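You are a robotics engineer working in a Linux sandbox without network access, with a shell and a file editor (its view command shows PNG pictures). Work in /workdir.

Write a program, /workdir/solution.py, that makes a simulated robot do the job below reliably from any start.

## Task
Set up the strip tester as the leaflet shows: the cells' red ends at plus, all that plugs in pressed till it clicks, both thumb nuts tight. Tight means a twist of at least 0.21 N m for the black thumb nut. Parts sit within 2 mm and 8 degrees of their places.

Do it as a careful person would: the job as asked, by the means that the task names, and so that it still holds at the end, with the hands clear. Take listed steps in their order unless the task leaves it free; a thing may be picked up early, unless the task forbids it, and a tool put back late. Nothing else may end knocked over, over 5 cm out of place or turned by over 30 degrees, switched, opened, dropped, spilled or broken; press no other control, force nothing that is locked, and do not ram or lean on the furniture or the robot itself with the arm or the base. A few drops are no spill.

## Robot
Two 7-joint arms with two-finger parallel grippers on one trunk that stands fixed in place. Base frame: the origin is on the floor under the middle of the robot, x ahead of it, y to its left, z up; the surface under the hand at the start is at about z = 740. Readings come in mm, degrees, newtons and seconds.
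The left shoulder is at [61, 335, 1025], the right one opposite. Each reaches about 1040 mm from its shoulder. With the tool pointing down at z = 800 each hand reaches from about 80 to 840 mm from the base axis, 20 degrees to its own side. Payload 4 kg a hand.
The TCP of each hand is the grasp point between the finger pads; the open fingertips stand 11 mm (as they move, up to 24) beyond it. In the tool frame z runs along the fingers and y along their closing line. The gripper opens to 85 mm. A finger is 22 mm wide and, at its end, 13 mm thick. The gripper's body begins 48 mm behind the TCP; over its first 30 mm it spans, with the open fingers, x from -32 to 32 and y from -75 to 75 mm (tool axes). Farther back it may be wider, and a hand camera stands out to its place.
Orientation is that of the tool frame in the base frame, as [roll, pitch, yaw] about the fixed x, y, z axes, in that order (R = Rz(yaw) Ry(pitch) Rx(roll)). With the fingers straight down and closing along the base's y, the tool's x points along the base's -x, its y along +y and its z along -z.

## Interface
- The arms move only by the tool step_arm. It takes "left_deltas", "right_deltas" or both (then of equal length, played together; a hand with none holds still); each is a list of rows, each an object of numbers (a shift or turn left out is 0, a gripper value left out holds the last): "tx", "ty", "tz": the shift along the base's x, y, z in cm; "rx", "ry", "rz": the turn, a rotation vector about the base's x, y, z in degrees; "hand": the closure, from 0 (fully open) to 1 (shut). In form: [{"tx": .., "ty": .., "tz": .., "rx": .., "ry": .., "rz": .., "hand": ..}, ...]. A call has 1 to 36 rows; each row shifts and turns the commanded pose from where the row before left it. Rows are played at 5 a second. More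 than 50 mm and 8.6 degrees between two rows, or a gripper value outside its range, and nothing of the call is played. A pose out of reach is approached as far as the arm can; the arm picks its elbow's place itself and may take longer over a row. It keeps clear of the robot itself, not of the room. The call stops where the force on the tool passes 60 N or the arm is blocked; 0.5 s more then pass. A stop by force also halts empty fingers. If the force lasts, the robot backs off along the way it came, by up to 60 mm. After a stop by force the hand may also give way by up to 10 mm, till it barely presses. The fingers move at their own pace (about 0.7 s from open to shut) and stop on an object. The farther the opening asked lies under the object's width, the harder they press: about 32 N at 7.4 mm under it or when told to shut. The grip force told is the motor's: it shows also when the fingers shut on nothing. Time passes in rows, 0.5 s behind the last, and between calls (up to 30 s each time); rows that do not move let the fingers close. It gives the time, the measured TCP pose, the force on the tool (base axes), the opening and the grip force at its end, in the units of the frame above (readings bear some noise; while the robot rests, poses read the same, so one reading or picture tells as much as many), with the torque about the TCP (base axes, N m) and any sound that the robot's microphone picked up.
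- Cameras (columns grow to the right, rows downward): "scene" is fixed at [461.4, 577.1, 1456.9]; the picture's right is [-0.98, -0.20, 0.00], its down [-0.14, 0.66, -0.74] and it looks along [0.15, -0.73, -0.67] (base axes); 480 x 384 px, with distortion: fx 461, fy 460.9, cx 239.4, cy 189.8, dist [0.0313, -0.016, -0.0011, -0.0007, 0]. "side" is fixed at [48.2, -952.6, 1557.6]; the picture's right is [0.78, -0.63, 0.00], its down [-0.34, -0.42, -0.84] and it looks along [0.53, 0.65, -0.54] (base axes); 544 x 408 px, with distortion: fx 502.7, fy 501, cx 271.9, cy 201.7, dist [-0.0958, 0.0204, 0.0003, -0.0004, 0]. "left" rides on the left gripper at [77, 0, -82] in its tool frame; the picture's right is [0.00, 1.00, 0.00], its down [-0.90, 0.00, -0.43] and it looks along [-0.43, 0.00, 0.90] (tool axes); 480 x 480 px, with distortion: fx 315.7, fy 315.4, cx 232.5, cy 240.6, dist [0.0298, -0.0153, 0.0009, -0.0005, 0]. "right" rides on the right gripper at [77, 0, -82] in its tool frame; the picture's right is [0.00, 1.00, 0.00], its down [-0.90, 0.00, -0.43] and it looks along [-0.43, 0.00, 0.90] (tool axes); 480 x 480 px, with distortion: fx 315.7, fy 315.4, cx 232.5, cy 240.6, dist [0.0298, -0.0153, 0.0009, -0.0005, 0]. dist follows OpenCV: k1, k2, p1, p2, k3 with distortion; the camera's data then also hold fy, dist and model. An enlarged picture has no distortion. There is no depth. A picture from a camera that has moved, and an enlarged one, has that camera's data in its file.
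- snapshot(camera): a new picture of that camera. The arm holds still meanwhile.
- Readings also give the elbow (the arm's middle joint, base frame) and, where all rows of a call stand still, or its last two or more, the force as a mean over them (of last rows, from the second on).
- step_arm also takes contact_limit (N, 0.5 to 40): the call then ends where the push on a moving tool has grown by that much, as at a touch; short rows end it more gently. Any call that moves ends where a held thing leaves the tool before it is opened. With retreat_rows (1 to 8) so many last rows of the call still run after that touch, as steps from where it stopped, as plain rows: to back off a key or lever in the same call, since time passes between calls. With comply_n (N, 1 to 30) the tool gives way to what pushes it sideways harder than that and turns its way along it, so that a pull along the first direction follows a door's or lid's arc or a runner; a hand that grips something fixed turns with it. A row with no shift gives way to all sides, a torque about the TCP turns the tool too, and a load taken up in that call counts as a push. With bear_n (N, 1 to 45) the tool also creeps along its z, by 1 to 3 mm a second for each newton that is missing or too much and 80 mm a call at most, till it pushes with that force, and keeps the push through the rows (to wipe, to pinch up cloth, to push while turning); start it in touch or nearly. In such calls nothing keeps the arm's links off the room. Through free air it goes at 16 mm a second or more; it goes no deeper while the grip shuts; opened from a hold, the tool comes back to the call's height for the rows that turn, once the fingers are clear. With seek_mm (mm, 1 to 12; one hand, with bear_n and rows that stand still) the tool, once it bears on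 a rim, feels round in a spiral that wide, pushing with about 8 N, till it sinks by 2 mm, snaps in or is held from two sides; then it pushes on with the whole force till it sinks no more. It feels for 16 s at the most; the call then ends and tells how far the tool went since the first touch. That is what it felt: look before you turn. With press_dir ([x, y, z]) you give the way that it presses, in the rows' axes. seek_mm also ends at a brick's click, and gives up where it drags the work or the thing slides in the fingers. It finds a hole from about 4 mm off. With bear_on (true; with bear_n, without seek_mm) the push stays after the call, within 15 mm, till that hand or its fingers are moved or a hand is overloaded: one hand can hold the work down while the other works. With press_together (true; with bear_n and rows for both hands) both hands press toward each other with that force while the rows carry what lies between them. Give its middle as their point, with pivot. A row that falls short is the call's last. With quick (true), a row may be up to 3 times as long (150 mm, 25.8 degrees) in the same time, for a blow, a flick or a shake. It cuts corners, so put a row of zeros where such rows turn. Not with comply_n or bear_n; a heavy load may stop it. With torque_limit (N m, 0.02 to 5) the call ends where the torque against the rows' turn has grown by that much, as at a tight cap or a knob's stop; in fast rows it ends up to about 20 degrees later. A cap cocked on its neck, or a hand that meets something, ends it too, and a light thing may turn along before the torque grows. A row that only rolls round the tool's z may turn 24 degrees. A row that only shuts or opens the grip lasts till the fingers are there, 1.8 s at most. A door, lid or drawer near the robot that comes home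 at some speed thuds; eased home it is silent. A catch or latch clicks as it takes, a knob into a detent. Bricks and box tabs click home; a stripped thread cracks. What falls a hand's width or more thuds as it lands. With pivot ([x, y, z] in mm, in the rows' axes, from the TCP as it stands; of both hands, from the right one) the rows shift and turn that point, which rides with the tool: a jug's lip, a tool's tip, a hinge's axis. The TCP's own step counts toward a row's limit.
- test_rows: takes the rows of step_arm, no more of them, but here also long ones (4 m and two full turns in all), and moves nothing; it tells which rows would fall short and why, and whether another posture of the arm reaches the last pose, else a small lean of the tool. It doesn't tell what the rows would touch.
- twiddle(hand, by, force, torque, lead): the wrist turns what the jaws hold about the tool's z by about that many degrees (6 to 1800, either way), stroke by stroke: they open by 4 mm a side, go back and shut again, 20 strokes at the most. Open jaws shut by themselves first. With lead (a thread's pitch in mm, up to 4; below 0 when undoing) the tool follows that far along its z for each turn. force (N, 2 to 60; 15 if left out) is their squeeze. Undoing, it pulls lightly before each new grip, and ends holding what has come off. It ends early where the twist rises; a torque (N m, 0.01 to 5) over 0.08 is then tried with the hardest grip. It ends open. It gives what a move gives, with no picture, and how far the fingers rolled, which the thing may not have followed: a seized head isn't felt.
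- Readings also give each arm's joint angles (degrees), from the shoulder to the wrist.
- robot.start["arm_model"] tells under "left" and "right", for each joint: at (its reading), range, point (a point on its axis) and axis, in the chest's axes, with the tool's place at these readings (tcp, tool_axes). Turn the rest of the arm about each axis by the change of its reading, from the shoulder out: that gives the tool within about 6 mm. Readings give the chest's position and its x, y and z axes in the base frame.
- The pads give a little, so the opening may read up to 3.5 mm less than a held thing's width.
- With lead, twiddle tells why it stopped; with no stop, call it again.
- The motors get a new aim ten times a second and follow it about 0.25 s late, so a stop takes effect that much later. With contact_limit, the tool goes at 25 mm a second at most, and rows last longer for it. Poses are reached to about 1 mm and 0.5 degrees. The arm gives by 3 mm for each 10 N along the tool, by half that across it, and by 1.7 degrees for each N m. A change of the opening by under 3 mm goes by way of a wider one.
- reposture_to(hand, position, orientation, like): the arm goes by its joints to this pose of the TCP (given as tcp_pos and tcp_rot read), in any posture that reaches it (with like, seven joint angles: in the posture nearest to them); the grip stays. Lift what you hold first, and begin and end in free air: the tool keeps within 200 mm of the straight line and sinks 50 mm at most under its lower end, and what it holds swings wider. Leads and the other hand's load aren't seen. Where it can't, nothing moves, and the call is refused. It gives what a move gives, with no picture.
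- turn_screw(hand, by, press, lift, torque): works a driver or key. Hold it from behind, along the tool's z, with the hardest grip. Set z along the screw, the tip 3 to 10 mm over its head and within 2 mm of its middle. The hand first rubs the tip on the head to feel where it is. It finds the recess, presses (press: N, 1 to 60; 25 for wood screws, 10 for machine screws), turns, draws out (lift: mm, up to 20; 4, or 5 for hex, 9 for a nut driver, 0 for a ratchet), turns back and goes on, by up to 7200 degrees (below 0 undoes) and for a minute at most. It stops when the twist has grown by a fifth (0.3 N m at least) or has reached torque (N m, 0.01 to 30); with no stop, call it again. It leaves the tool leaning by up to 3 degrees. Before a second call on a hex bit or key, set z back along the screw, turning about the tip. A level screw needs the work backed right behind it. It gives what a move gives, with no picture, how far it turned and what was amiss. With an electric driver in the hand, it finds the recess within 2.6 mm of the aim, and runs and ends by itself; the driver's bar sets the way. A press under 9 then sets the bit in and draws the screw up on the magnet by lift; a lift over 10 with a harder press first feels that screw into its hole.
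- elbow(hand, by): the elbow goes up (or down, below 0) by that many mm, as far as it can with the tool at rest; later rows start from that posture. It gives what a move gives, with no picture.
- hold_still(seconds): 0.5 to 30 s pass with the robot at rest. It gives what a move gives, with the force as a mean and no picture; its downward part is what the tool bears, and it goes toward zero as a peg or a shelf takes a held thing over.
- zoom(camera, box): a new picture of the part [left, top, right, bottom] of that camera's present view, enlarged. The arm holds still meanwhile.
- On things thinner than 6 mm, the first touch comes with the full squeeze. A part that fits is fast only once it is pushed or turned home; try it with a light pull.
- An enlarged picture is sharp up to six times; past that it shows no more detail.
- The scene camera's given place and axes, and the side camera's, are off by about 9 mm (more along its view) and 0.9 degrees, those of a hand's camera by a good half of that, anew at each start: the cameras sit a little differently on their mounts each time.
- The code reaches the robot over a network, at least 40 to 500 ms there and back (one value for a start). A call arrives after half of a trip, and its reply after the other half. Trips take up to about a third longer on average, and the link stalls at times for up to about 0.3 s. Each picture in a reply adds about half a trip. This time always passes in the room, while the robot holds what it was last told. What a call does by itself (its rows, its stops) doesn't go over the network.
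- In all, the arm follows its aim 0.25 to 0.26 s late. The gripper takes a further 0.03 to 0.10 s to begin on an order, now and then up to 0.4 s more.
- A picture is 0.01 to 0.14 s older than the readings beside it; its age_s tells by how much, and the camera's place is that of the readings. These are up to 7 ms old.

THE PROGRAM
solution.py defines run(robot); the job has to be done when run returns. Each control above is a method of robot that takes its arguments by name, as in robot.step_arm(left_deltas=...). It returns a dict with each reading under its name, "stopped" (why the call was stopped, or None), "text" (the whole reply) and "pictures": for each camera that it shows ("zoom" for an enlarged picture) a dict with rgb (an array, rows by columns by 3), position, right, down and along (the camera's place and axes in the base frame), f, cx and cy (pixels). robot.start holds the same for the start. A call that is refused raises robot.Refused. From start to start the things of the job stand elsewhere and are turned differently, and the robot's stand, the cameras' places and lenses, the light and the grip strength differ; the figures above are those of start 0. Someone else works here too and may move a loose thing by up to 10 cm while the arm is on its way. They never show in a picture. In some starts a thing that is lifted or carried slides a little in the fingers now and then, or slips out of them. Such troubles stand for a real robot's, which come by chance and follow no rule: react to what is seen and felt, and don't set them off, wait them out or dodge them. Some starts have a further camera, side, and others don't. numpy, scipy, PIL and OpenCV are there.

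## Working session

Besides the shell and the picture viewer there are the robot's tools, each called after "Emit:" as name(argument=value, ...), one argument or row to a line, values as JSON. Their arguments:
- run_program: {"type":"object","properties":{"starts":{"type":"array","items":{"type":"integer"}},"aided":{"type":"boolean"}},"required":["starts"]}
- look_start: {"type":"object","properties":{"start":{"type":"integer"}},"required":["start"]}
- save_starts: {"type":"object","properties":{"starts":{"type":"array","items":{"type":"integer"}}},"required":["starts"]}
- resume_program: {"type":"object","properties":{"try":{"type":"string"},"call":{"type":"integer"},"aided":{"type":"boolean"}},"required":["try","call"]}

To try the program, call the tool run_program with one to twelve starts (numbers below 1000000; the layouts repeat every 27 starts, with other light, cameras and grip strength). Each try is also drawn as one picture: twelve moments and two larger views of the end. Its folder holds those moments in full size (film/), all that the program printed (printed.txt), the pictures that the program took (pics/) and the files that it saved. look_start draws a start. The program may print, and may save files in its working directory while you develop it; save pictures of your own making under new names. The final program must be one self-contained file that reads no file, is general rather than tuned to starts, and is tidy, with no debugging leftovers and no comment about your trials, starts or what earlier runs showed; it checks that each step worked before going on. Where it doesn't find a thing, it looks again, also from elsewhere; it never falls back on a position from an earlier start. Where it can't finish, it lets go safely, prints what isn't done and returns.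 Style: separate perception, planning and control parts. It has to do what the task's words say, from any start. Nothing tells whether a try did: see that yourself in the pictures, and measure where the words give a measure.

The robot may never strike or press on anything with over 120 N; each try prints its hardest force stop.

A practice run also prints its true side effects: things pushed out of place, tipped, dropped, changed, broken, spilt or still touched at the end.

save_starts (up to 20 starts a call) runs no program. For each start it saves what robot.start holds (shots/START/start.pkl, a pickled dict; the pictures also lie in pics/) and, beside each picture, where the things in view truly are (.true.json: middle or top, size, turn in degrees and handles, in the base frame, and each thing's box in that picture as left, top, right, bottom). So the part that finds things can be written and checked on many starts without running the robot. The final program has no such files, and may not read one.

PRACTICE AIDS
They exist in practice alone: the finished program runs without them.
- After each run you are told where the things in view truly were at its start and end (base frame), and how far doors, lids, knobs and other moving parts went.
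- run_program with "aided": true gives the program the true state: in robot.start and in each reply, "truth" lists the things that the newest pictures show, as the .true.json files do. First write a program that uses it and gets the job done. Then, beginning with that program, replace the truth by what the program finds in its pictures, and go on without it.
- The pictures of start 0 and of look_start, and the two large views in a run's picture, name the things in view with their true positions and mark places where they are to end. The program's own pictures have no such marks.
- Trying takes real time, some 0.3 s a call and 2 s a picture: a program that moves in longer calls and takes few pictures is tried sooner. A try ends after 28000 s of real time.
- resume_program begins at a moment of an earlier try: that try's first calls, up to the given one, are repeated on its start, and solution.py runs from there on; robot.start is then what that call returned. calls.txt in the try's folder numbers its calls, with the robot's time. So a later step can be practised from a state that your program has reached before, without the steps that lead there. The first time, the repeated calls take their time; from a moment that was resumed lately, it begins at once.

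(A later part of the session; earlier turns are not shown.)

View /workdir/v/a.png

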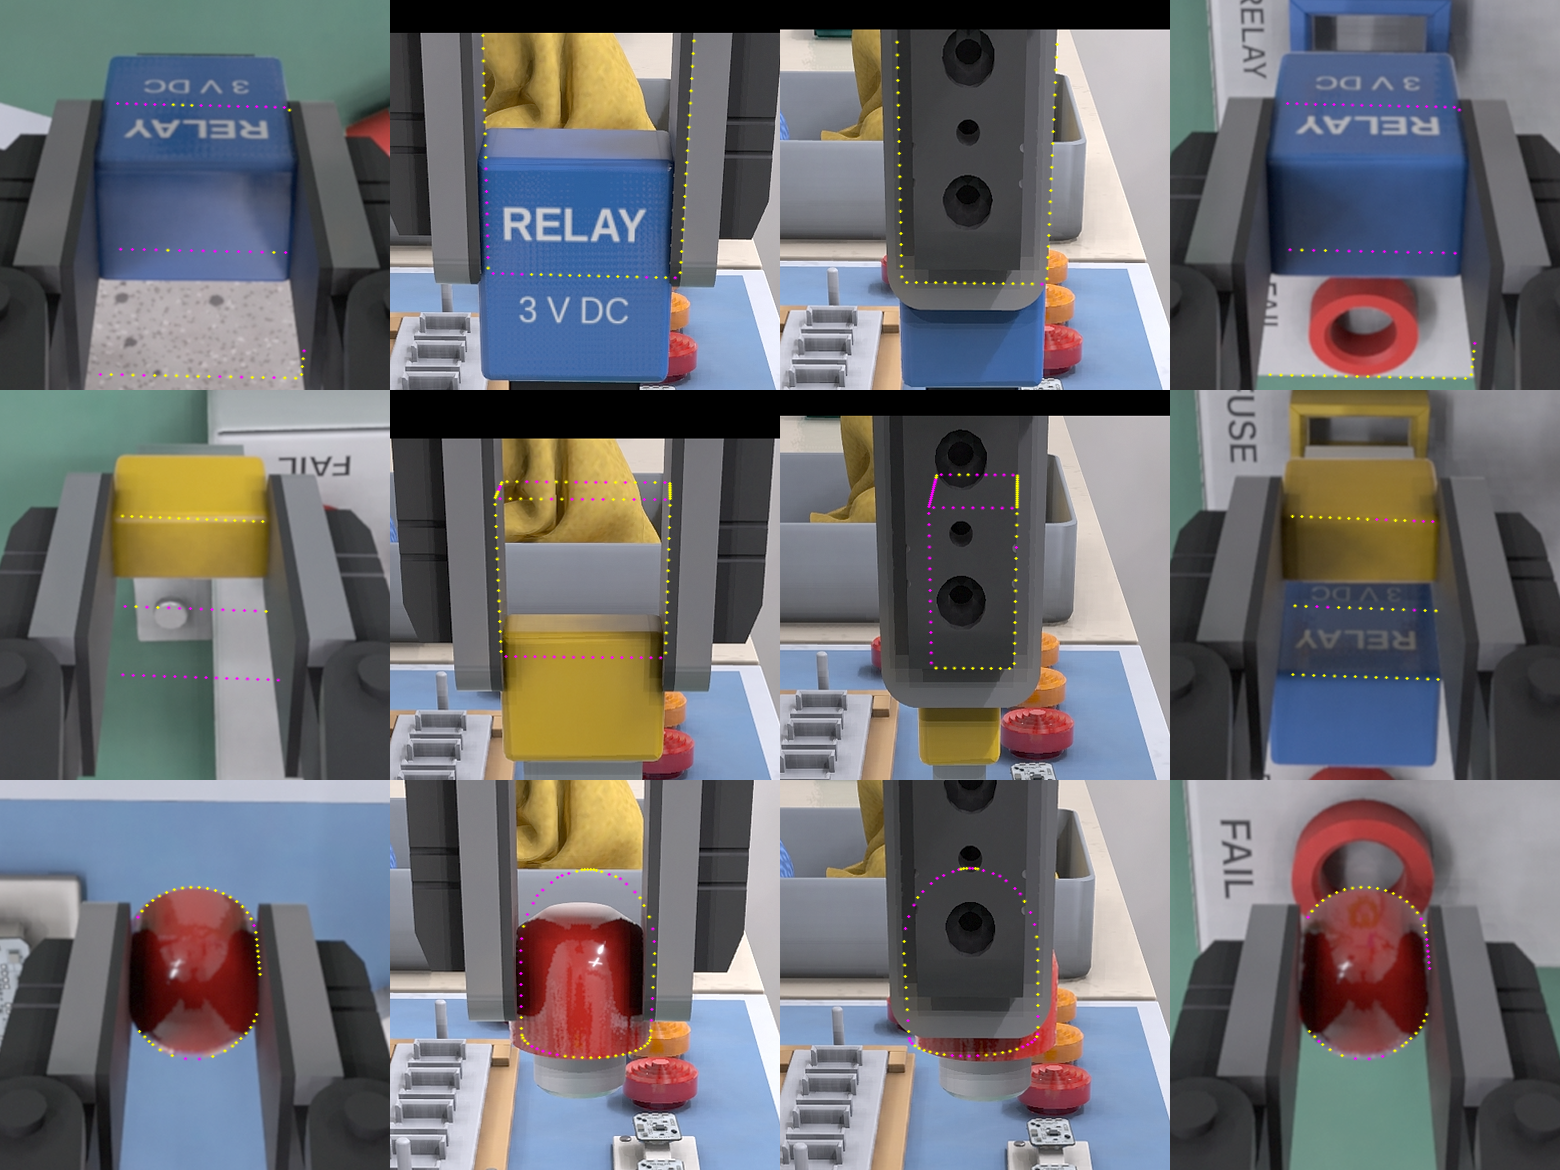

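```bash
cd /workdir && ls && wc -l src/*.py && cat src/p0_head.py src/p1_geometry.py src/p2_hand.py
```

```text
build.py
cal
dev.py
exlib.py
lg.py
ll.sh
montage.py
pics
runs
shots
solution.py
src
start0
t_ba.py
t_c1.py
t_c2.py
t_cal.py
t_cal2.py
t_cal3.py
t_d1.py
t_d2.py
t_det.py
t_det2.py
t_dims.py
t_find.py
t_fit.py
t_fit2.py
t_grip.py
t_joint.py
t_kin.py
t_m1.py
t_m2.py
t_m3.py
t_m4.py
t_m5.py
t_mos.py
t_or.py
t_st.py
tester.json
truths.py
v
v0.pkl
   10 src/p0_head.py
  195 src/p1_geometry.py
  148 src/p2_hand.py
  168 src/p3_kit.py
  197 src/p4_vision.py
  106 src/p5_tester.py
  199 src/p6_parts.py
   51 src/p7_rig.py
   40 src/x_e1.py
   89 src/x_lib.py
    1 src/x_model.py
   35 src/x_survey.py
 1239 total
import itertools

import cv2
import numpy as np
from scipy import ndimage
from scipy.optimize import least_squares
from scipy.spatial import ConvexHull
from scipy.spatial.transform import Rotation


# ======================================================================================
# Geometry
# ======================================================================================

UP = np.array([0.0, 0.0, 1.0])


def unit(v):
    v = np.asarray(v, float)
    return v / np.maximum(np.linalg.norm(v, axis=-1, keepdims=True), 1e-12)


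def turn(vector):
    """Rotation matrix of a rotation vector in degrees."""
    return cv2.Rodrigues(np.radians(np.asarray(vector, float)).reshape(3, 1))[0]


def turn_vector(matrix):
    """Rotation vector, in degrees, of a rotation matrix."""
    return Rotation.from_matrix(matrix).as_rotvec(degrees=True)


def about_z(degrees):
    return turn([0, 0, degrees])


def turn_between(a, b):
    """The shortest rotation that takes direction a to direction b."""
    axis = np.cross(a, b)
    angle = np.degrees(np.arctan2(np.linalg.norm(axis), np.dot(a, b)))
    if np.linalg.norm(axis) < 1e-9:
        axis = np.cross(a, np.eye(3)[np.argmin(np.abs(a))])
    return turn(unit(axis) * angle)


def angle_between(a, b):
    return np.degrees(np.arccos(np.clip((unit(a) * unit(b)).sum(-1), -1, 1)))


def wrap(degrees):
    return (degrees + 180.0) % 360.0 - 180.0


class Pose:
    """A rigid placement, or an array of them: position p and rotation matrix R."""

    def __init__(self, p=(0, 0, 0), R=None):
        self.p = np.array(p, float)
        self.R = np.eye(3) if R is None else np.array(R, float)

    @staticmethod
    def stack(poses):
        return Pose([pose.p for pose in poses], [pose.R for pose in poses])

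    def __getitem__(self, index):
        return Pose(self.p[index], self.R[index])

    def __matmul__(self, other):
        return Pose(self.p + (self.R @ other.p[..., None])[..., 0], self.R @ other.R)

    def inverse(self):
        back = np.swapaxes(self.R, -1, -2)
        return Pose(-(back @ self.p[..., None])[..., 0], back)

    def apply(self, points):
        turned = np.asarray(points, float) @ np.swapaxes(self.R, -1, -2)
        return turned + (self.p[:, None] if self.p.ndim > 1 and turned.ndim > 2 else self.p)

    def local(self, points):
        return (np.asarray(points, float) - self.p) @ self.R

    def shifted(self, by):
        return Pose(self.p + by, self.R)

    def raised(self, by):
        return Pose(self.p + by * UP, self.R)

    def nudged(self, step):
        """Shifted by step[:3] and turned about its own origin by step[3:], in outer axes."""
        return Pose(self.p + step[:3], turn(step[3:6]) @ self.R)

    def swung(self, rotation, point):
        """Turned by a rotation matrix about a point."""
        return Pose(point + (rotation @ (self.p - point)[..., None])[..., 0], rotation @ self.R)

    def gap(self, other):
        """Distance and angle to another pose."""
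        return np.linalg.norm(self.p - other.p), np.linalg.norm(turn_vector(self.R @ other.R.T))

    @property
    def heading(self):
        return np.degrees(np.arctan2(self.R[1, 0], self.R[0, 0]))

    @property
    def tilt(self):
        return angle_between(self.R[..., 2], UP)


class Solid:
    """A convex body, given by its corners."""

    def __init__(self, corners):
        self.corners = np.asarray(corners, float)
        hull = ConvexHull(self.corners)
        planes, face_of = np.unique(np.round(hull.equations, 4) + 0.0, axis=0, return_inverse=True)
        self.normals, self.offsets = planes[:, :3], planes[:, 3]
        self.edges = []
        for i, (triangle, around) in enumerate(zip(hull.simplices, hull.neighbors)):
            for k, j in enumerate(around):
                if i < j and self.normals[face_of[i]] @ self.normals[face_of[j]] < 0.9999:
                    a, b = self.corners[np.delete(triangle, k)]
                    self.edges.append((a, b, self.normals[face_of[i]], self.normals[face_of[j]]))
        self.centre = (self.corners.min(0) + self.corners.max(0)) / 2
        self.radius = np.linalg.norm(self.corners - self.centre, axis=1).max()

    def distance(self, points):
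        """Lower bound of the distance of points to the body; negative inside."""
        return (points @ self.normals.T + self.offsets).max(-1)

    def hides(self, eye, points, grow=0.0):
        """Whether the lines of sight from eye to points pass through the body."""
        at_eye = self.normals @ eye + self.offsets - grow
        slope = (points - eye) @ self.normals.T
        with np.errstate(divide="ignore", invalid="ignore"):
            crossing = -at_eye / slope
        enter = np.where(slope < 0, crossing, 0.0).max(1)
        leave = np.where(slope > 0, crossing, 1.0).min(1)
        return np.maximum(enter, 0.0) < np.minimum(leave, 1.0)


def box(x, y, z):
    """A box over the ranges x, y, z; a single number is a width about zero."""
    spans = [(-s / 2, s / 2) if np.isscalar(s) else s for s in (x, y, z)]
    return Solid(list(itertools.product(*spans)))


def lathe(profile, at=(0, 0), sides=32):
    """A body of revolution about an upright axis, from (radius, height) pairs."""
    angles = np.arange(sides) * 2 * np.pi / sides
    return Solid([(at[0] + r * np.cos(a), at[1] + r * np.sin(a), z) for r, z in profile for a in angles])


def cylinder(radius, z, at=(0, 0), sides=32):
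    return lathe([(radius, z[0]), (radius, z[1])], at, sides)


def circle(radius, z, at=(0, 0), facing=1.0, sides=24):
    """A round mark on a level face, as a list of edges."""
    angles = np.arange(sides + 1) * 2 * np.pi / sides
    reach = radius / np.cos(np.pi / sides)
    return outline([(at[0] + reach * np.cos(a), at[1] + reach * np.sin(a), z) for a in angles], facing)


def outline(points, facing=1.0):
    """A line drawn on a level face, as a list of edges."""
    points = np.asarray(points, float)
    return [(a, b, facing * UP, facing * UP) for a, b in zip(points[:-1], points[1:])]


class Shape:
    """Solids and surface marks, with sample points along all of their edges."""

    def __init__(self, solids, marks=(), spacing=1.5, creases=True):
        self.solids = list(solids)
        self.corners = np.vstack([s.corners for s in self.solids])
        self.centre = (self.corners.min(0) + self.corners.max(0)) / 2
        self.radius = np.linalg.norm(self.corners - self.centre, axis=1).max()
        rows = []
        for owner, edges in [*enumerate(s.edges for s in self.solids), (-1, marks)]:
            for a, b, one, other in edges:
                count = max(1, int(round(np.linalg.norm(b - a) / spacing)))
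                inner = owner < 0 or (creases and one @ other < 0.8)
                for t in (np.arange(count) + 0.5) / count:
                    rows.append([*(a + t * (b - a)), *unit(b - a), *one, *other, inner, owner])
        rows = np.array(rows)
        for k, solid in enumerate(self.solids):
            lifted = rows[:, :3] + 0.05 * UP
            rows = rows[(rows[:, 13] == k) | (rows[:, 13] < 0) | (solid.distance(lifted) > 0.01)]
        self.points, self.tangents, self.one, self.other = (rows[:, k:k + 3] for k in (0, 3, 6, 9))
        self.inner, self.owner = rows[:, 12] > 0, rows[:, 13].astype(int)

    def distance(self, points):
        return np.min([s.distance(points) for s in self.solids], axis=0)

    def hides(self, eye, points, grow=0.0):
        return np.any([s.hides(eye, points, grow) for s in self.solids], axis=0)

    def visible_edges(self, eye):
        """Indices of the edge samples that an eye sees, and which of them lie on the outline."""
        sight = unit(eye - self.points)
        one, other = (self.one * sight).sum(1), (self.other * sight).sum(1)
        rim = one * other < 0
        seen = np.flatnonzero(rim | (self.inner & (np.minimum(one, other) > 0.15)))
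        seen = seen[~self.hides(eye, self.points[seen], -0.1)]
        return seen, rim[seen]
# ======================================================================================
# The robot's hand and arms
# ======================================================================================

TOOL_DOWN = np.diag([-1.0, 1.0, -1.0])
CAMERA_MOUNT = Pose([77.0, 0.0, -81.5], about_z(90) @ turn([-25.44, 0, 0]))
PICTURE_SIZE = 480
FULL_OPENING = 85.0
PAD_HALF_WIDTH = 11.0


def fingertip(opening):
    """How far the fingertips stand beyond the TCP at this opening."""
    return np.sqrt(57.1 ** 2 - (opening / 2 - 4.9) ** 2) - 32.5


def hand_boxes(opening, held=None):
    """Boxes (centres, half sizes) in the tool frame that enclose the hand.

    With held, they cover all finger positions between that width and the opening.
    """
    inner, outer = (opening if held is None else held) / 2, opening / 2
    tip, back = fingertip(2 * inner), fingertip(opening)
    spans = [((-38, 38), (-44, 44), (-150, -50)), ((-46, 46), (-46, 46), (-350, -135)),
             ((62, 100), (-15, 15), (-135, -78)), ((-54, 78), (-47, 47), (-168, -135)),
             ((-54, 62), (-40, 40), (-135, -82))]
    finger = [((-11, 11), (inner, outer + 7.5), (back - 38, tip)),
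              ((-8, 8), (inner, outer + 13), (back - 38, tip - 3)),
              ((-14, 14), (inner, outer + 18), (back - 58, tip - 35)),
              ((-11, 11), (inner, outer + 32), (back - 62, tip - 41)),
              ((-20, 20), (inner, outer + 16), (-90, tip - 41)),
              ((-16, 16), (50, 72), (-95, -32))]
    spans += finger + [(x, (-y[1], -y[0]), z) for x, y, z in finger]
    spans = np.array(spans, float)
    return spans.mean(2), (spans[..., 1] - spans[..., 0]) / 2


def tool_axes(yaw, lean=(0.0, 0.0)):
    """Tool orientation from a yaw and from the degrees that the fingers lean toward +x and +y."""
    return turn([lean[1], -lean[0], 0]) @ about_z(yaw) @ TOOL_DOWN


def yaw_and_lean(R):
    lean = unit(R[:2, 2]) * angle_between(R[:, 2], -UP)
    return Pose(R=turn([lean[1], -lean[0], 0]).T @ R @ TOOL_DOWN).heading, lean


def in_rows(path, stride=46.0, swing=8.2):
    """The poses after the first, with more put between them where one row would be too long."""
    poses = []
    for a, b in zip(path, path[1:]):
        step = np.r_[b.p - a.p, turn_vector(b.R @ a.R.T)]
        count = int(max(np.linalg.norm(step[:3]) / stride, np.linalg.norm(step[3:]) / swing)) + 1
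        poses += [a.nudged(step * k / count) for k in range(1, count + 1)]
    return poses


class Arm:
    """What one arm can reach, and its latest readings."""

    LONGEST, SHORTEST = 727.0, 275.0

    def __init__(self, name, start):
        self.name = name
        self.side = 1.0 if name == "left" else -1.0
        model = start["arm_model"][name]
        joints = np.array(model["point"])
        self.shoulder = joints[1] + start["chest position"]
        self.upper = np.linalg.norm(joints[3] - joints[1])
        self.fore = np.linalg.norm(joints[5] - joints[3])
        self.hand = np.linalg.norm(model["tcp"] - joints[5])
        self.camera_offset = np.zeros(3)
        self.camera = CAMERA_MOUNT
        lens = start["pictures"][name]
        self.focal, self.principal = lens["f"], np.array([lens["cx"], lens["cy"]])
        self.read(start)
        self.aim = self.pose

    def read(self, reply):
        def value(key):
            return np.array(reply[f"{self.name}_{key}"], float)

        self.pose = Pose(value("tcp_pos"), Rotation.from_euler("xyz", value("tcp_rot"), degrees=True).as_matrix())
        self.opening = float(value("gripper_width"))
        self.squeeze = float(value("grip_force"))
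        self.force, self.torque = value("contact_force"), value("wrist_torque")
        self.joints, self.elbow = value("joint angles"), value("elbow")

    def settle(self, aim):
        """Update where the tool is told to be, from the last row's pose if the rows ran to their end."""
        give = 0.15 * (self.force + self.pose.R[:, 2] * (self.force @ self.pose.R[:, 2]))
        felt = self.pose.shifted(-give * (np.linalg.norm(self.force) > 3))
        if aim is None or np.linalg.norm(aim.p - felt.p) > 3 or np.linalg.norm(turn_vector(aim.R @ felt.R.T)) > 1.5:
            self.aim = felt
        else:
            self.aim = aim.nudged(0.4 * np.r_[felt.p - aim.p, turn_vector(felt.R @ aim.R.T)])

    @property
    def swivel(self):
        """Degrees that the elbow stands turned away from its highest place."""
        along = unit(self.pose.p - self.hand * self.pose.R[:, 2] - self.shoulder)
        elbow = self.elbow - self.shoulder
        return angle_between(elbow - (elbow @ along) * along, UP - along[2] * along)

    def posture(self, pose):
        """Shoulder-to-wrist distance, wrist bend and wrist roll at a tool pose, with the elbow up."""
        line = pose.p - self.hand * pose.R[:, 2] - self.shoulder
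        stretch = np.linalg.norm(line)
        along = line / stretch
        cosine = min((self.fore ** 2 + stretch ** 2 - self.upper ** 2) / (2 * self.fore * stretch), 1.0)
        forearm = (along * cosine - unit(UP - along[2] * along) * np.sqrt(1 - cosine ** 2)) @ pose.R
        bend = np.degrees(np.arccos(np.clip(forearm[2], -1, 1)))
        return stretch, bend, -self.side * np.degrees(np.arctan2(forearm[1], forearm[0]))

    def strain(self, pose):
        """How awkward a tool pose is for this arm: 0 is easy, infinity is out of reach."""
        stretch, bend, roll = self.posture(pose)
        across = -self.side * (pose.p - self.hand * pose.R[:, 2])[1]
        if not (self.SHORTEST < stretch < self.LONGEST and 14 < bend < 110 and abs(roll) < 168 and across < 260):
            return np.inf
        excess = [(stretch - 705) / 15, (340 - stretch) / 50, (30 - bend) / 10, (bend - 100) / 10,
                  (abs(roll) - 150) / 15, (across - 120) / 100]
        return float(np.sum(np.maximum(excess, 0) ** 2))

    def drawn_in(self, pose):
        """The pose, moved level toward the shoulder as far as is needed to reach it."""
        line = pose.p - self.hand * pose.R[:, 2] - self.shoulder
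        room = np.sqrt(max((self.LONGEST - 1) ** 2 - line[2] ** 2, 0.0))
        return pose.shifted(-unit(line * [1, 1, 0]) * max(np.linalg.norm(line[:2]) - room, 0.0))

    def glide(self, start, goal, roll):
        """Poses from start to goal, turning the way round that the wrist's range allows.

        roll is the wrist's roll at the start. Also gives the roll at the goal.
        """
        (yaw0, lean0), (yaw1, lean1) = yaw_and_lean(start.R), yaw_and_lean(goal.R)

        def between(swing, shares):
            return [Pose(start.p + t * (goal.p - start.p), tool_axes(yaw0 + t * swing, lean0 + t * (lean1 - lean0)))
                    for t in shares]

        swing = wrap(yaw1 - yaw0)
        rolls = np.array([self.posture(p)[2] for p in between(swing, np.linspace(0, 1, 9))])
        end = roll + wrap(rolls[0] - roll) + wrap(np.diff(rolls)).sum()
        swing -= self.side * 360 * round((rolls[-1] - end) / 360)
        turning = abs(swing) + np.linalg.norm(lean1 - lean0)
        count = int(max(np.linalg.norm(goal.p - start.p) / 42, turning / 8)) + 1
        return between(swing, np.arange(1, count + 1) / count), rolls[-1]
```

```bash
cd /workdir && cat src/p3_kit.py src/p4_vision.py
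```

```text
# ======================================================================================
# The kit: shapes of the tester and of its parts, and where the leaflet puts them
# ======================================================================================

TABLE = 740.0
DECK = TABLE + 34.0

# Places on the tester: x from its front to its back, y to the left, from the middle of the deck.
RAIL_X, ROW_X = 34.0, -44.0
SOCKETS = {"fuse": (ROW_X, -14), "relay": (ROW_X, -47), "green lamp": (ROW_X, -83), "red lamp": (ROW_X, -117)}
CELL_BAYS = (39.5, 105.5)
POST_HEIGHT = 57.0


def block_at(at, x, y, z):
    return box((at[0] - x / 2, at[0] + x / 2), (at[1] - y / 2, at[1] + y / 2), z)


def both_signs(*values):
    return list(itertools.product(*[(-value, value) for value in values]))


TESTER_MARKS = Shape([box(148, 276, (-34, 0)), block_at((RAIL_X, 0), 30.7, 125.8, (0, 8)),
                      block_at(SOCKETS["fuse"], 24.4, 14.5, (0, 8)), block_at(SOCKETS["relay"], 28.5, 22.5, (0, 8)),
                      cylinder(11.9, (0, 8), SOCKETS["green lamp"]), cylinder(11.9, (0, 8), SOCKETS["red lamp"]),
                      *[block_at((ROW_X, y - 29.1), 21.8, 2.5, (0, 15.5)) for y in CELL_BAYS]], creases=False)


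class Tint:
    """A range of colours: two colour differences and brightness, all relative to the tester's deck."""

    def __init__(self, red_green, yellow_blue, brightness, printed=0.0):
        self.printed = printed
        self.low, self.high = np.array([red_green, yellow_blue, brightness], np.float32).T

    def likeness(self, colours):
        r, g, b = np.moveaxis(colours, -1, 0)
        light = (r + g + b) / 3
        features = ((r - g) / (light + 0.1), ((r + g) / 2 - b) / (light + 0.1), light)
        off = sum(np.maximum(np.maximum(low - f, f - high), 0) ** 2 for f, low, high in zip(features, self.low, self.high))
        return np.exp(-off / 0.1 ** 2)


class Pinch:
    """Two opposite faces that the fingers can hold: the axis between them and the box that they bound."""

    def __init__(self, axis, solid):
        self.axis = axis
        self.low, self.high = solid.corners.min(0), solid.corners.max(0)


class Kind:
    """A sort of part or fixture.

    tints pairs colour ranges with points inside it, turns lists the rotations that leave it alike,
    rests the ways that it lies when put down, and tumbles those that it may take after a fall.
    """

    def __init__(self, name, shape, tints=(), turns=((0, 0, 0), (0, 0, 180)), pinches=(), tumbles=(), perches=()):
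        self.name, self.shape, self.pinches = name, shape, pinches
        self.tints = [(tint, np.array(points, float)) for tint, points in tints]
        self.turns = Pose.stack([Pose(R=turn(vector)) for vector in turns])
        self.looks, self.perches = self.turns, perches
        self.core = np.vstack([solid.centre + share * (solid.corners[::len(solid.corners) // 8] - solid.centre)
                               for solid in shape.solids[:3] for share in (0.15, 0.5, 0.85)])
        self.rests = [self.resting((0, 0, 0))] + [self.resting(vector, lift) for vector, lift in perches]
        self.tumbles = [self.resting(vector) for vector in tumbles]

    def resting(self, vector, lift=0.0):
        """The pose, turned so, in which its lowest point is lift over the table and its middle over the origin."""
        R = turn(vector)
        return Pose([*-(R @ self.shape.centre)[:2], TABLE + lift - (self.shape.corners @ R[2]).min()], R)


def inside(x, y, z):
    return list(itertools.product(x, y, z))


def plug_in(name, body, plug, tint, extras=(), marks=()):
    """A box on a plug."""
    half, middle = body.corners.max(0)[:2] - 3.5, body.centre[2]
    return Kind(name, Shape([body, plug, *extras], marks), [(tint, inside((-half[0], 0, half[0]), (-half[1], half[1]), [middle]))],
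                pinches=[Pinch(0, body), Pinch(1, body)], tumbles=[(90, 0, 0), (0, 90, 0), (180, 0, 0)])


def lamp(name, tint):
    dome = [(9.7 * np.cos(a), 19.3 + 9.7 * np.sin(a)) for a in np.radians([0, 22, 45, 67, 85])]
    return Kind(name, Shape([lathe([(9.7, 7), *dome], sides=24), cylinder(7, (0, 7), sides=16)], creases=False),
                [(tint, inside((-4, 4), (-4, 4), (12, 19)))], ROUND, [Pinch(1, box(0.1, 19.4, (7, 21)))], [(90, 0, 0)])


def wheel(name, radius, bore, height, tints):
    marks = circle(bore, height) + circle(bore, 0, facing=-1)
    flips = [turn_vector(turn(vector) @ Pose(R=turn([180, 0, 0])).R) for vector in ROUND]
    kind = Kind(name, Shape([cylinder(radius, (-height / 2, height / 2))], [(a - [0, 0, height / 2], b - [0, 0, height / 2], *n) for a, b, *n in marks]),
                tints, ROUND + flips, [Pinch(1, box(0.1, 2 * radius, height))], [(90, 0, 0)])
    return kind


ROUND = [(0, 0, angle) for angle in range(0, 360, 15)]
ANY = Tint((-9, 9), (-9, 9), (0, 9))
WHITE = Tint((-0.08, 0.08), (-0.08, 0.12), (0.7, 2))

BLOCK = plug_in("probe block", box(30, 18, (7, 20)), box(21, 12, (0, 7)), Tint((0.25, 0.8), (0.15, 0.65), (0.2, 0.75)),
                [cylinder(1.25, (20, 25), at, 6) for at in both_signs(5.5, 4.5)])
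RELAY = plug_in("relay", box(28, 21, (7, 38)), box(20, 14, (0, 7)), Tint((-0.7, -0.2), (-1.3, -0.5), (0.2, 0.8)))
FUSE = plug_in("fuse", box(24, 12, (7, 29)), box(17, 7, (0, 7)), Tint((0.05, 0.5), (0.55, 1.5), (0.3, 1.1)))
GREEN_LAMP = lamp("green lamp", Tint((-1.5, -0.55), (0, 0.6), (0.2, 0.8)))
RED_LAMP = lamp("red lamp", Tint((0.8, 2.2), (0.3, 1.2), (0.2, 0.8)))
NUT = wheel("thumb nut", 13.8, 4.2, 15, [(Tint((-0.15, 0.15), (-0.15, 0.15), (0, 0.42)), inside((-6, 6), (-6, 6), [0]))])
SLEEVE = wheel("sleeve", 8.6, 5, 33, [(Tint((-0.3, 0.1), (-0.35, 0.15), (0.2, 1.5)), inside((-4.5, 4.5), (-4.5, 4.5), [15]))])
STOP = Kind("end stop",
            Shape([box((-5, 14), 48, (0, 32)), box((-14, -5), (17.5, 24), (0, 32)), box((-14, -5), (-24, -17.5), (0, 32))],
                  [edge for y in (-12, 12) for z, facing in ((32, 1), (0, -1)) for edge in circle(3.7, z, (4.5, y), facing)]),
            [(WHITE, inside((0, 9), (-20, -4, 4, 20), [30]))], [(0, 0, 0)],
            [Pinch(1, box(28, 48, (0, 32))), Pinch(0, box((-5, 14), 12, (0, 32)))], [(0, 90, 0), (0, -90, 0), (90, 0, 0), (-90, 0, 0)])
BOARDS = np.arange(-2.5, 3) * 21
STRIP = Kind("sample strip",
             Shape([box(126, 34, (0, 3.6))], [e for x in BOARDS[1:] for e in outline([(x - 10.5, -14, 3.6), (x - 10.5, 14, 3.6)])][:0]),
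             [(Tint((-0.12, 0.03), (-0.2, 0.03), (0.55, 1.3), 0.2), inside(BOARDS, (-8, 8), [3.6]))], [(0, 0, 0)],
             [Pinch(1, box(110, 34, (0, 3.6)))], [],
             [((0, 0, 0), 12), ((0, 0, 0), 5), ((0, 9, 0), 0), ((20, 0, 0), 0)])
STRIP.looks = BLOCK.turns
PLATE = Kind("press plate", Shape([box(238, 48, (0, 8))], [e for x in (-104, 104) for e in circle(5, 8, (x, 0))]),
             [(Tint((-0.3, 0), (-0.3, 0.03), (0.5, 1.4)), inside((-90, -45, 0, 45, 90), (-15, 15), [4]))],
             pinches=[Pinch(1, box(120, 48, (0, 8)))], perches=[((0, 0, 0), 12), ((0, 4, 0), 0), ((22, 0, 0), 0)])


def rod(radius, x):
    return Solid(cylinder(radius, x, sides=24).corners[:, ::-1])


CELL = Kind("cell", Shape([rod(7, (-25, 25))]),
            [(Tint((-1.2, -0.35), (-0.6, -0.1), (0.2, 0.9)), inside((-20, -10, 0, 7), (-2, 2), [0])),
             (Tint((0.6, 2.2), (0.2, 1.2), (0.2, 0.9)), inside((17, 21), (-2, 2), [0]))],
            [(angle, 0, 0) for angle in range(0, 360, 15)], [Pinch(1, box(50, 14, 0.1))], perches=[((0, 0, 0), 4)])

HOLDERS = [Kind("cell holder", Shape([box(90, 68, (0, 4)), *[block_at((x, y), 4, 6, (4, 12)) for x in (-34.5, -15.5, 15.5, 34.5) for y in (-20, 20)]], creases=False),
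                [(WHITE, inside((-40, 0, 40), (-30, 30), [4]))]),
           Kind("strip holder", Shape([box(40, 144, (0, 4)), box(12, 124, (4, 12))], creases=False), [(WHITE, inside((-15, 15), (-68, 68), [4]))]),
           Kind("plate holder", Shape([box(32, 180, (0, 4)), block_at((0, -60), 30, 10, (4, 12)), block_at((0, 60), 30, 10, (4, 12))], creases=False),
                [(Tint((-0.25, 0.08), (-0.25, 0.12), (0.6, 2)), inside([0], (-75, -30, 30, 75), [4]))])]


TESTER = Kind('tester', Shape([*TESTER_MARKS.solids,
                *[block_at((0, y), 24, 22, (-34, -28)) for (y,) in both_signs(149)],
                *[cylinder(4, (0, POST_HEIGHT), (RAIL_X, y), 12) for (y,) in both_signs(104)],
                *[cylinder(3, (0, 9), (RAIL_X + x, y), 8) for x, y in both_signs(12, 74.5)],
                *[block_at((ROW_X, y), 22, 60, (0, 3)) for y in CELL_BAYS],
                *[block_at((ROW_X, y + 28), 22, 2.5, (0, 15.5)) for y in CELL_BAYS],
                *[block_at((ROW_X + x, bay + y), 4, 6, (0, 14)) for bay in CELL_BAYS for x, y in both_signs(8.5, 19)]],
               spacing=6, creases=False))


def place(x, y, z, heading=0):
    return Pose([x, y, z], about_z(heading))


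# The leaflet's steps in their order; each lists kinds and their places on the tester.
LEAFLET = [[(BLOCK, place(RAIL_X, y, 1)) for y in BOARDS],
           [(STOP, place(RAIL_X, 70 * side, 0, 90 * side)) for side in (-1, 1)],
           [(STRIP, place(RAIL_X, 0, 26, -90))],
           [(SLEEVE, place(RAIL_X, y, 16.5)) for y in (-104, 104)],
           [(PLATE, place(RAIL_X, 0, 33, 90))],
           [(NUT, place(RAIL_X, y, 48.5)) for y in (-104, 104)],
           [(CELL, place(ROW_X, y, 10, -90)) for y in CELL_BAYS],
           [(kind, place(*SOCKETS[kind.name], 1)) for kind in (FUSE, RELAY)],
           [(kind, place(*SOCKETS[kind.name], 1)) for kind in (GREEN_LAMP, RED_LAMP)]]
# ======================================================================================
# Perception: pictures and the fitting of shapes to them
# ======================================================================================

class View:
    """One picture, with the camera that took it. arm is the arm that carries the camera."""

    def __init__(self, picture, arm=None):
        self.rgb = picture["rgb"]
        axes = np.array([picture["right"], picture["down"], picture["along"]], float).T
        self.told = Pose(picture["position"], Rotation.from_matrix(axes).as_matrix())
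        self.focal = np.array([picture["f"], picture.get("fy", picture["f"])], float)
        self.centre = np.array([picture["cx"], picture["cy"]], float)
        self.radial = picture.get("dist", (0.0, 0.0))[:2]
        self.size = np.array(self.rgb.shape[1::-1])
        self.arm = arm
        self.told_tool = self.told @ CAMERA_MOUNT.inverse()
        self.reading = arm.pose if arm else None
        self.opening = arm.opening if arm else None
        self.cache = {}

    @property
    def tool(self):
        return self.told_tool.shifted(-self.arm.camera_offset)

    @property
    def pose(self):
        return self.tool @ self.arm.camera if self.arm else self.told

    def project(self, points):
        q = self.pose.local(points)
        flat = q[..., :2] / np.maximum(q[..., 2:], 1e-3)
        square = np.minimum((flat ** 2).sum(-1, keepdims=True), 1.5)
        return flat * (1 + self.radial[0] * square + self.radial[1] * square ** 2) * self.focal + self.centre

    def ray(self, pixels):
        flat = (np.asarray(pixels, float) - self.centre) / self.focal
        return np.concatenate([flat, np.ones_like(flat[..., :1])], -1) @ self.pose.R.T

    def on_level(self, pixels, z):
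        ray = self.ray(pixels)
        return self.pose.p + ray * (z - self.pose.p[2]) / np.minimum(ray[..., 2:], -1e-6)

    def scale(self, points):
        """Pixels per millimetre at these points."""
        return self.focal[0] / np.maximum(self.pose.local(points)[..., 2], 1.0)

    def sample(self, image, pixels, interpolation=cv2.INTER_LINEAR):
        grid = np.clip(pixels, -9, 9999).astype(np.float32)
        if grid.ndim == 2:
            return cv2.remap(image, grid[None], None, interpolation)[0] if len(grid) else image[0, :0]
        return cv2.remap(image, grid, None, interpolation)

    def remember(self, key, make):
        if key not in self.cache:
            self.cache[key] = make()
        return self.cache[key]

    @property
    def clear(self):
        """Mask of the pixels that the camera's own fingers leave free."""
        def make():
            mask = np.ones(self.rgb.shape[:2], np.uint8)
            for centre, half in zip(*hand_boxes(self.opening)) if self.arm else ():
                if centre[2] > -70:
                    corners = centre + (half + 0.4) * np.array(list(itertools.product((-1, 1), repeat=3)))
                    hull = cv2.convexHull(np.clip(self.project(self.tool.apply(corners)), -3e4, 3e4).astype(np.int32))
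                    cv2.fillConvexPoly(mask, hull, 0)
            mask[:2] = mask[-2:] = mask[:, :2] = mask[:, -2:] = 0
            return mask
        return self.remember("clear", make)

    def shows(self, points):
        return self.sample(self.clear, self.project(points), cv2.INTER_NEAREST) > 0

    @property
    def colours(self):
        """The picture, with the colour of the tester's deck as (1, 1, 1)."""
        return self.remember("colours", lambda: self.rgb / self.arm.white)

    @property
    def channels(self):
        """Brightness and two colour differences, lightly smoothed."""
        def make():
            r, g, b = np.moveaxis(self.rgb.astype(np.float32), 2, 0)
            return cv2.GaussianBlur(np.dstack([(r + g + b) / 3, r - g, (r + g) / 2 - b]), (0, 0), 0.8)
        return self.remember("channels", make)


class Edges:
    """The edges of a shape that should show in a view, and the picture's edges found beside them."""

    def __init__(self, view, shape, pose, blockers=(), outline_only=False):
        self.view = view
        eye = view.pose.p
        index, rim = shape.visible_edges(pose.local(eye))
        if outline_only:
            index, rim = index[rim], rim[rim]
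        points = pose.apply(shape.points[index])
        keep = view.shows(points)
        for other, place in blockers:
            sight = unit(pose.apply(shape.centre) - eye)
            offset = place.apply(other.centre) - eye
            if np.linalg.norm(np.cross(offset, sight)) < other.radius + shape.radius:
                keep &= ~other.hides(place.local(eye), place.local(points), -0.2)
        index, points = index[keep], points[keep]
        self.rim, self.local = rim[keep], shape.points[index]
        self.pixels, self.scale = view.project(points), view.scale(points)
        self.along = unit(view.project(points + 0.1 * shape.tangents[index] @ pose.R.T) - self.pixels)
        across = self.along[:, ::-1] * [-1, 1]
        outward = view.project(points + 0.1 * (shape.one + shape.other)[index] @ pose.R.T) - self.pixels
        self.across = across * np.where((across * outward).sum(1) < 0, -1, 1)[:, None]
        self.offset = np.zeros(len(index))
        self.found = np.zeros(len(index), bool)

    def search(self, reach, likeness=None):
        """Find the picture's edge within reach (mm) of each sample.

        With likeness, an image that is high on the thing, only its falling edges count.
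        """
        if not len(self.local):
            return self
        width = max(reach * self.scale.mean(), 1.2)
        stride = max(width / 14, 1.0)
        steps = np.arange(-int(width / stride) - 3, int(width / stride) + 4) * stride
        line = self.pixels[:, None] + self.across[:, None] * steps[:, None]
        image = self.view.channels if likeness is None else likeness
        profile = np.mean([self.view.sample(image, line + k * self.along[:, None]) for k in (-1.5, 0, 1.5)], 0)
        change = profile[:, 2:] - profile[:, :-2]
        if likeness is None:
            strength = np.linalg.norm(change, axis=2) / (profile[..., 0].mean(1, keepdims=True) + 40)
            least = 0.025
        else:
            strength, least = -change, 0.08
        free = self.view.sample(self.view.clear, line, cv2.INTER_NEAREST)
        strength = strength * free[:, 2:] * free[:, :-2]
        middle, places = strength[:, 1:-1], steps[2:-2]
        peaks = (middle >= strength[:, 2:]) & (middle > strength[:, :-2]) & (middle > least)
        merit = peaks * np.sqrt(np.maximum(middle, 0)) * np.exp(-0.5 * (places / (0.7 * width)) ** 2)
        best, rows = merit.argmax(1), np.arange(len(merit))
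        before, at, after = (strength[rows, best + k] for k in range(3))
        fraction = 0.5 * (before - after) / np.minimum(before - 2 * at + after, -1e-9)
        self.offset = places[best] + stride * np.clip(fraction, -0.5, 0.5)
        self.found = merit.max(1) > 0
        return self

    def planes(self):
        """The found samples, and normals (camera axes) of the planes of sight through their edges."""
        across = self.across[self.found]
        hit = self.pixels[self.found] + across * self.offset[self.found, None]
        depth = -(across * (hit - self.view.centre)).sum(1)
        return self.local[self.found], unit(np.c_[across * self.view.focal, depth])

    def matched(self, tolerance):
        return self.found & (np.abs(self.offset) < np.maximum(tolerance * self.scale, 0.9))


def fit_pose(shape, pose, views, spread, reaches, axes=np.eye(3), blockers=(), likeness=None):
    """Move a shape until its edges lie on those of the pictures.

    spread holds how far the pose may be off: three shifts (mm) and three turns (degrees) along axes.
    """
    spread = np.asarray(spread, float) + 1e-4
    basis = np.kron(np.eye(2), axes)
    moved = np.zeros(6)
    for reach in reaches:
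        points, normals, eyes = [np.zeros((0, 3))], [np.zeros((0, 3))], [np.zeros((0, 3))]
        for view in views:
            edges = Edges(view, shape, pose, blockers, likeness is not None)
            local, normal = edges.search(reach, likeness and likeness(view)).planes()
            points.append(local)
            normals.append(normal @ view.pose.R.T)
            eyes.append(np.tile(view.pose.p, (len(local), 1)))
        points, normals, eyes = map(np.vstack, (points, normals, eyes))
        if len(points) < 8:
            break
        for _ in range(4):
            world = pose.apply(points)
            error = ((world - eyes) * normals).sum(1)
            slope = np.c_[normals, np.radians(np.cross(world - pose.p, normals))] @ basis
            weight = 1 / (1 + (error / (0.35 * reach)) ** 2) ** 2 / (0.3 + 0.4 * reach) ** 2
            step = -np.linalg.solve(slope.T @ (slope * weight[:, None]) + np.diag(spread ** -2),
                                    slope.T @ (weight * error) + moved * spread ** -2)
            moved += step
            pose = pose.nudged(basis @ step)
    return pose


def edge_support(shape, pose, views, blockers=(), tolerance=0.5):
    """Share of a shape's edges that the pictures bear out, and the number of samples tested."""
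    hits = count = 0.0
    for view in views:
        edges = Edges(view, shape, pose, blockers).search(2 * tolerance)
        weight = np.where(edges.rim, 1.0, 0.6)
        hits += weight[edges.matched(tolerance)].sum()
        count += weight.sum()
    return hits / max(count, 1.0), count
```

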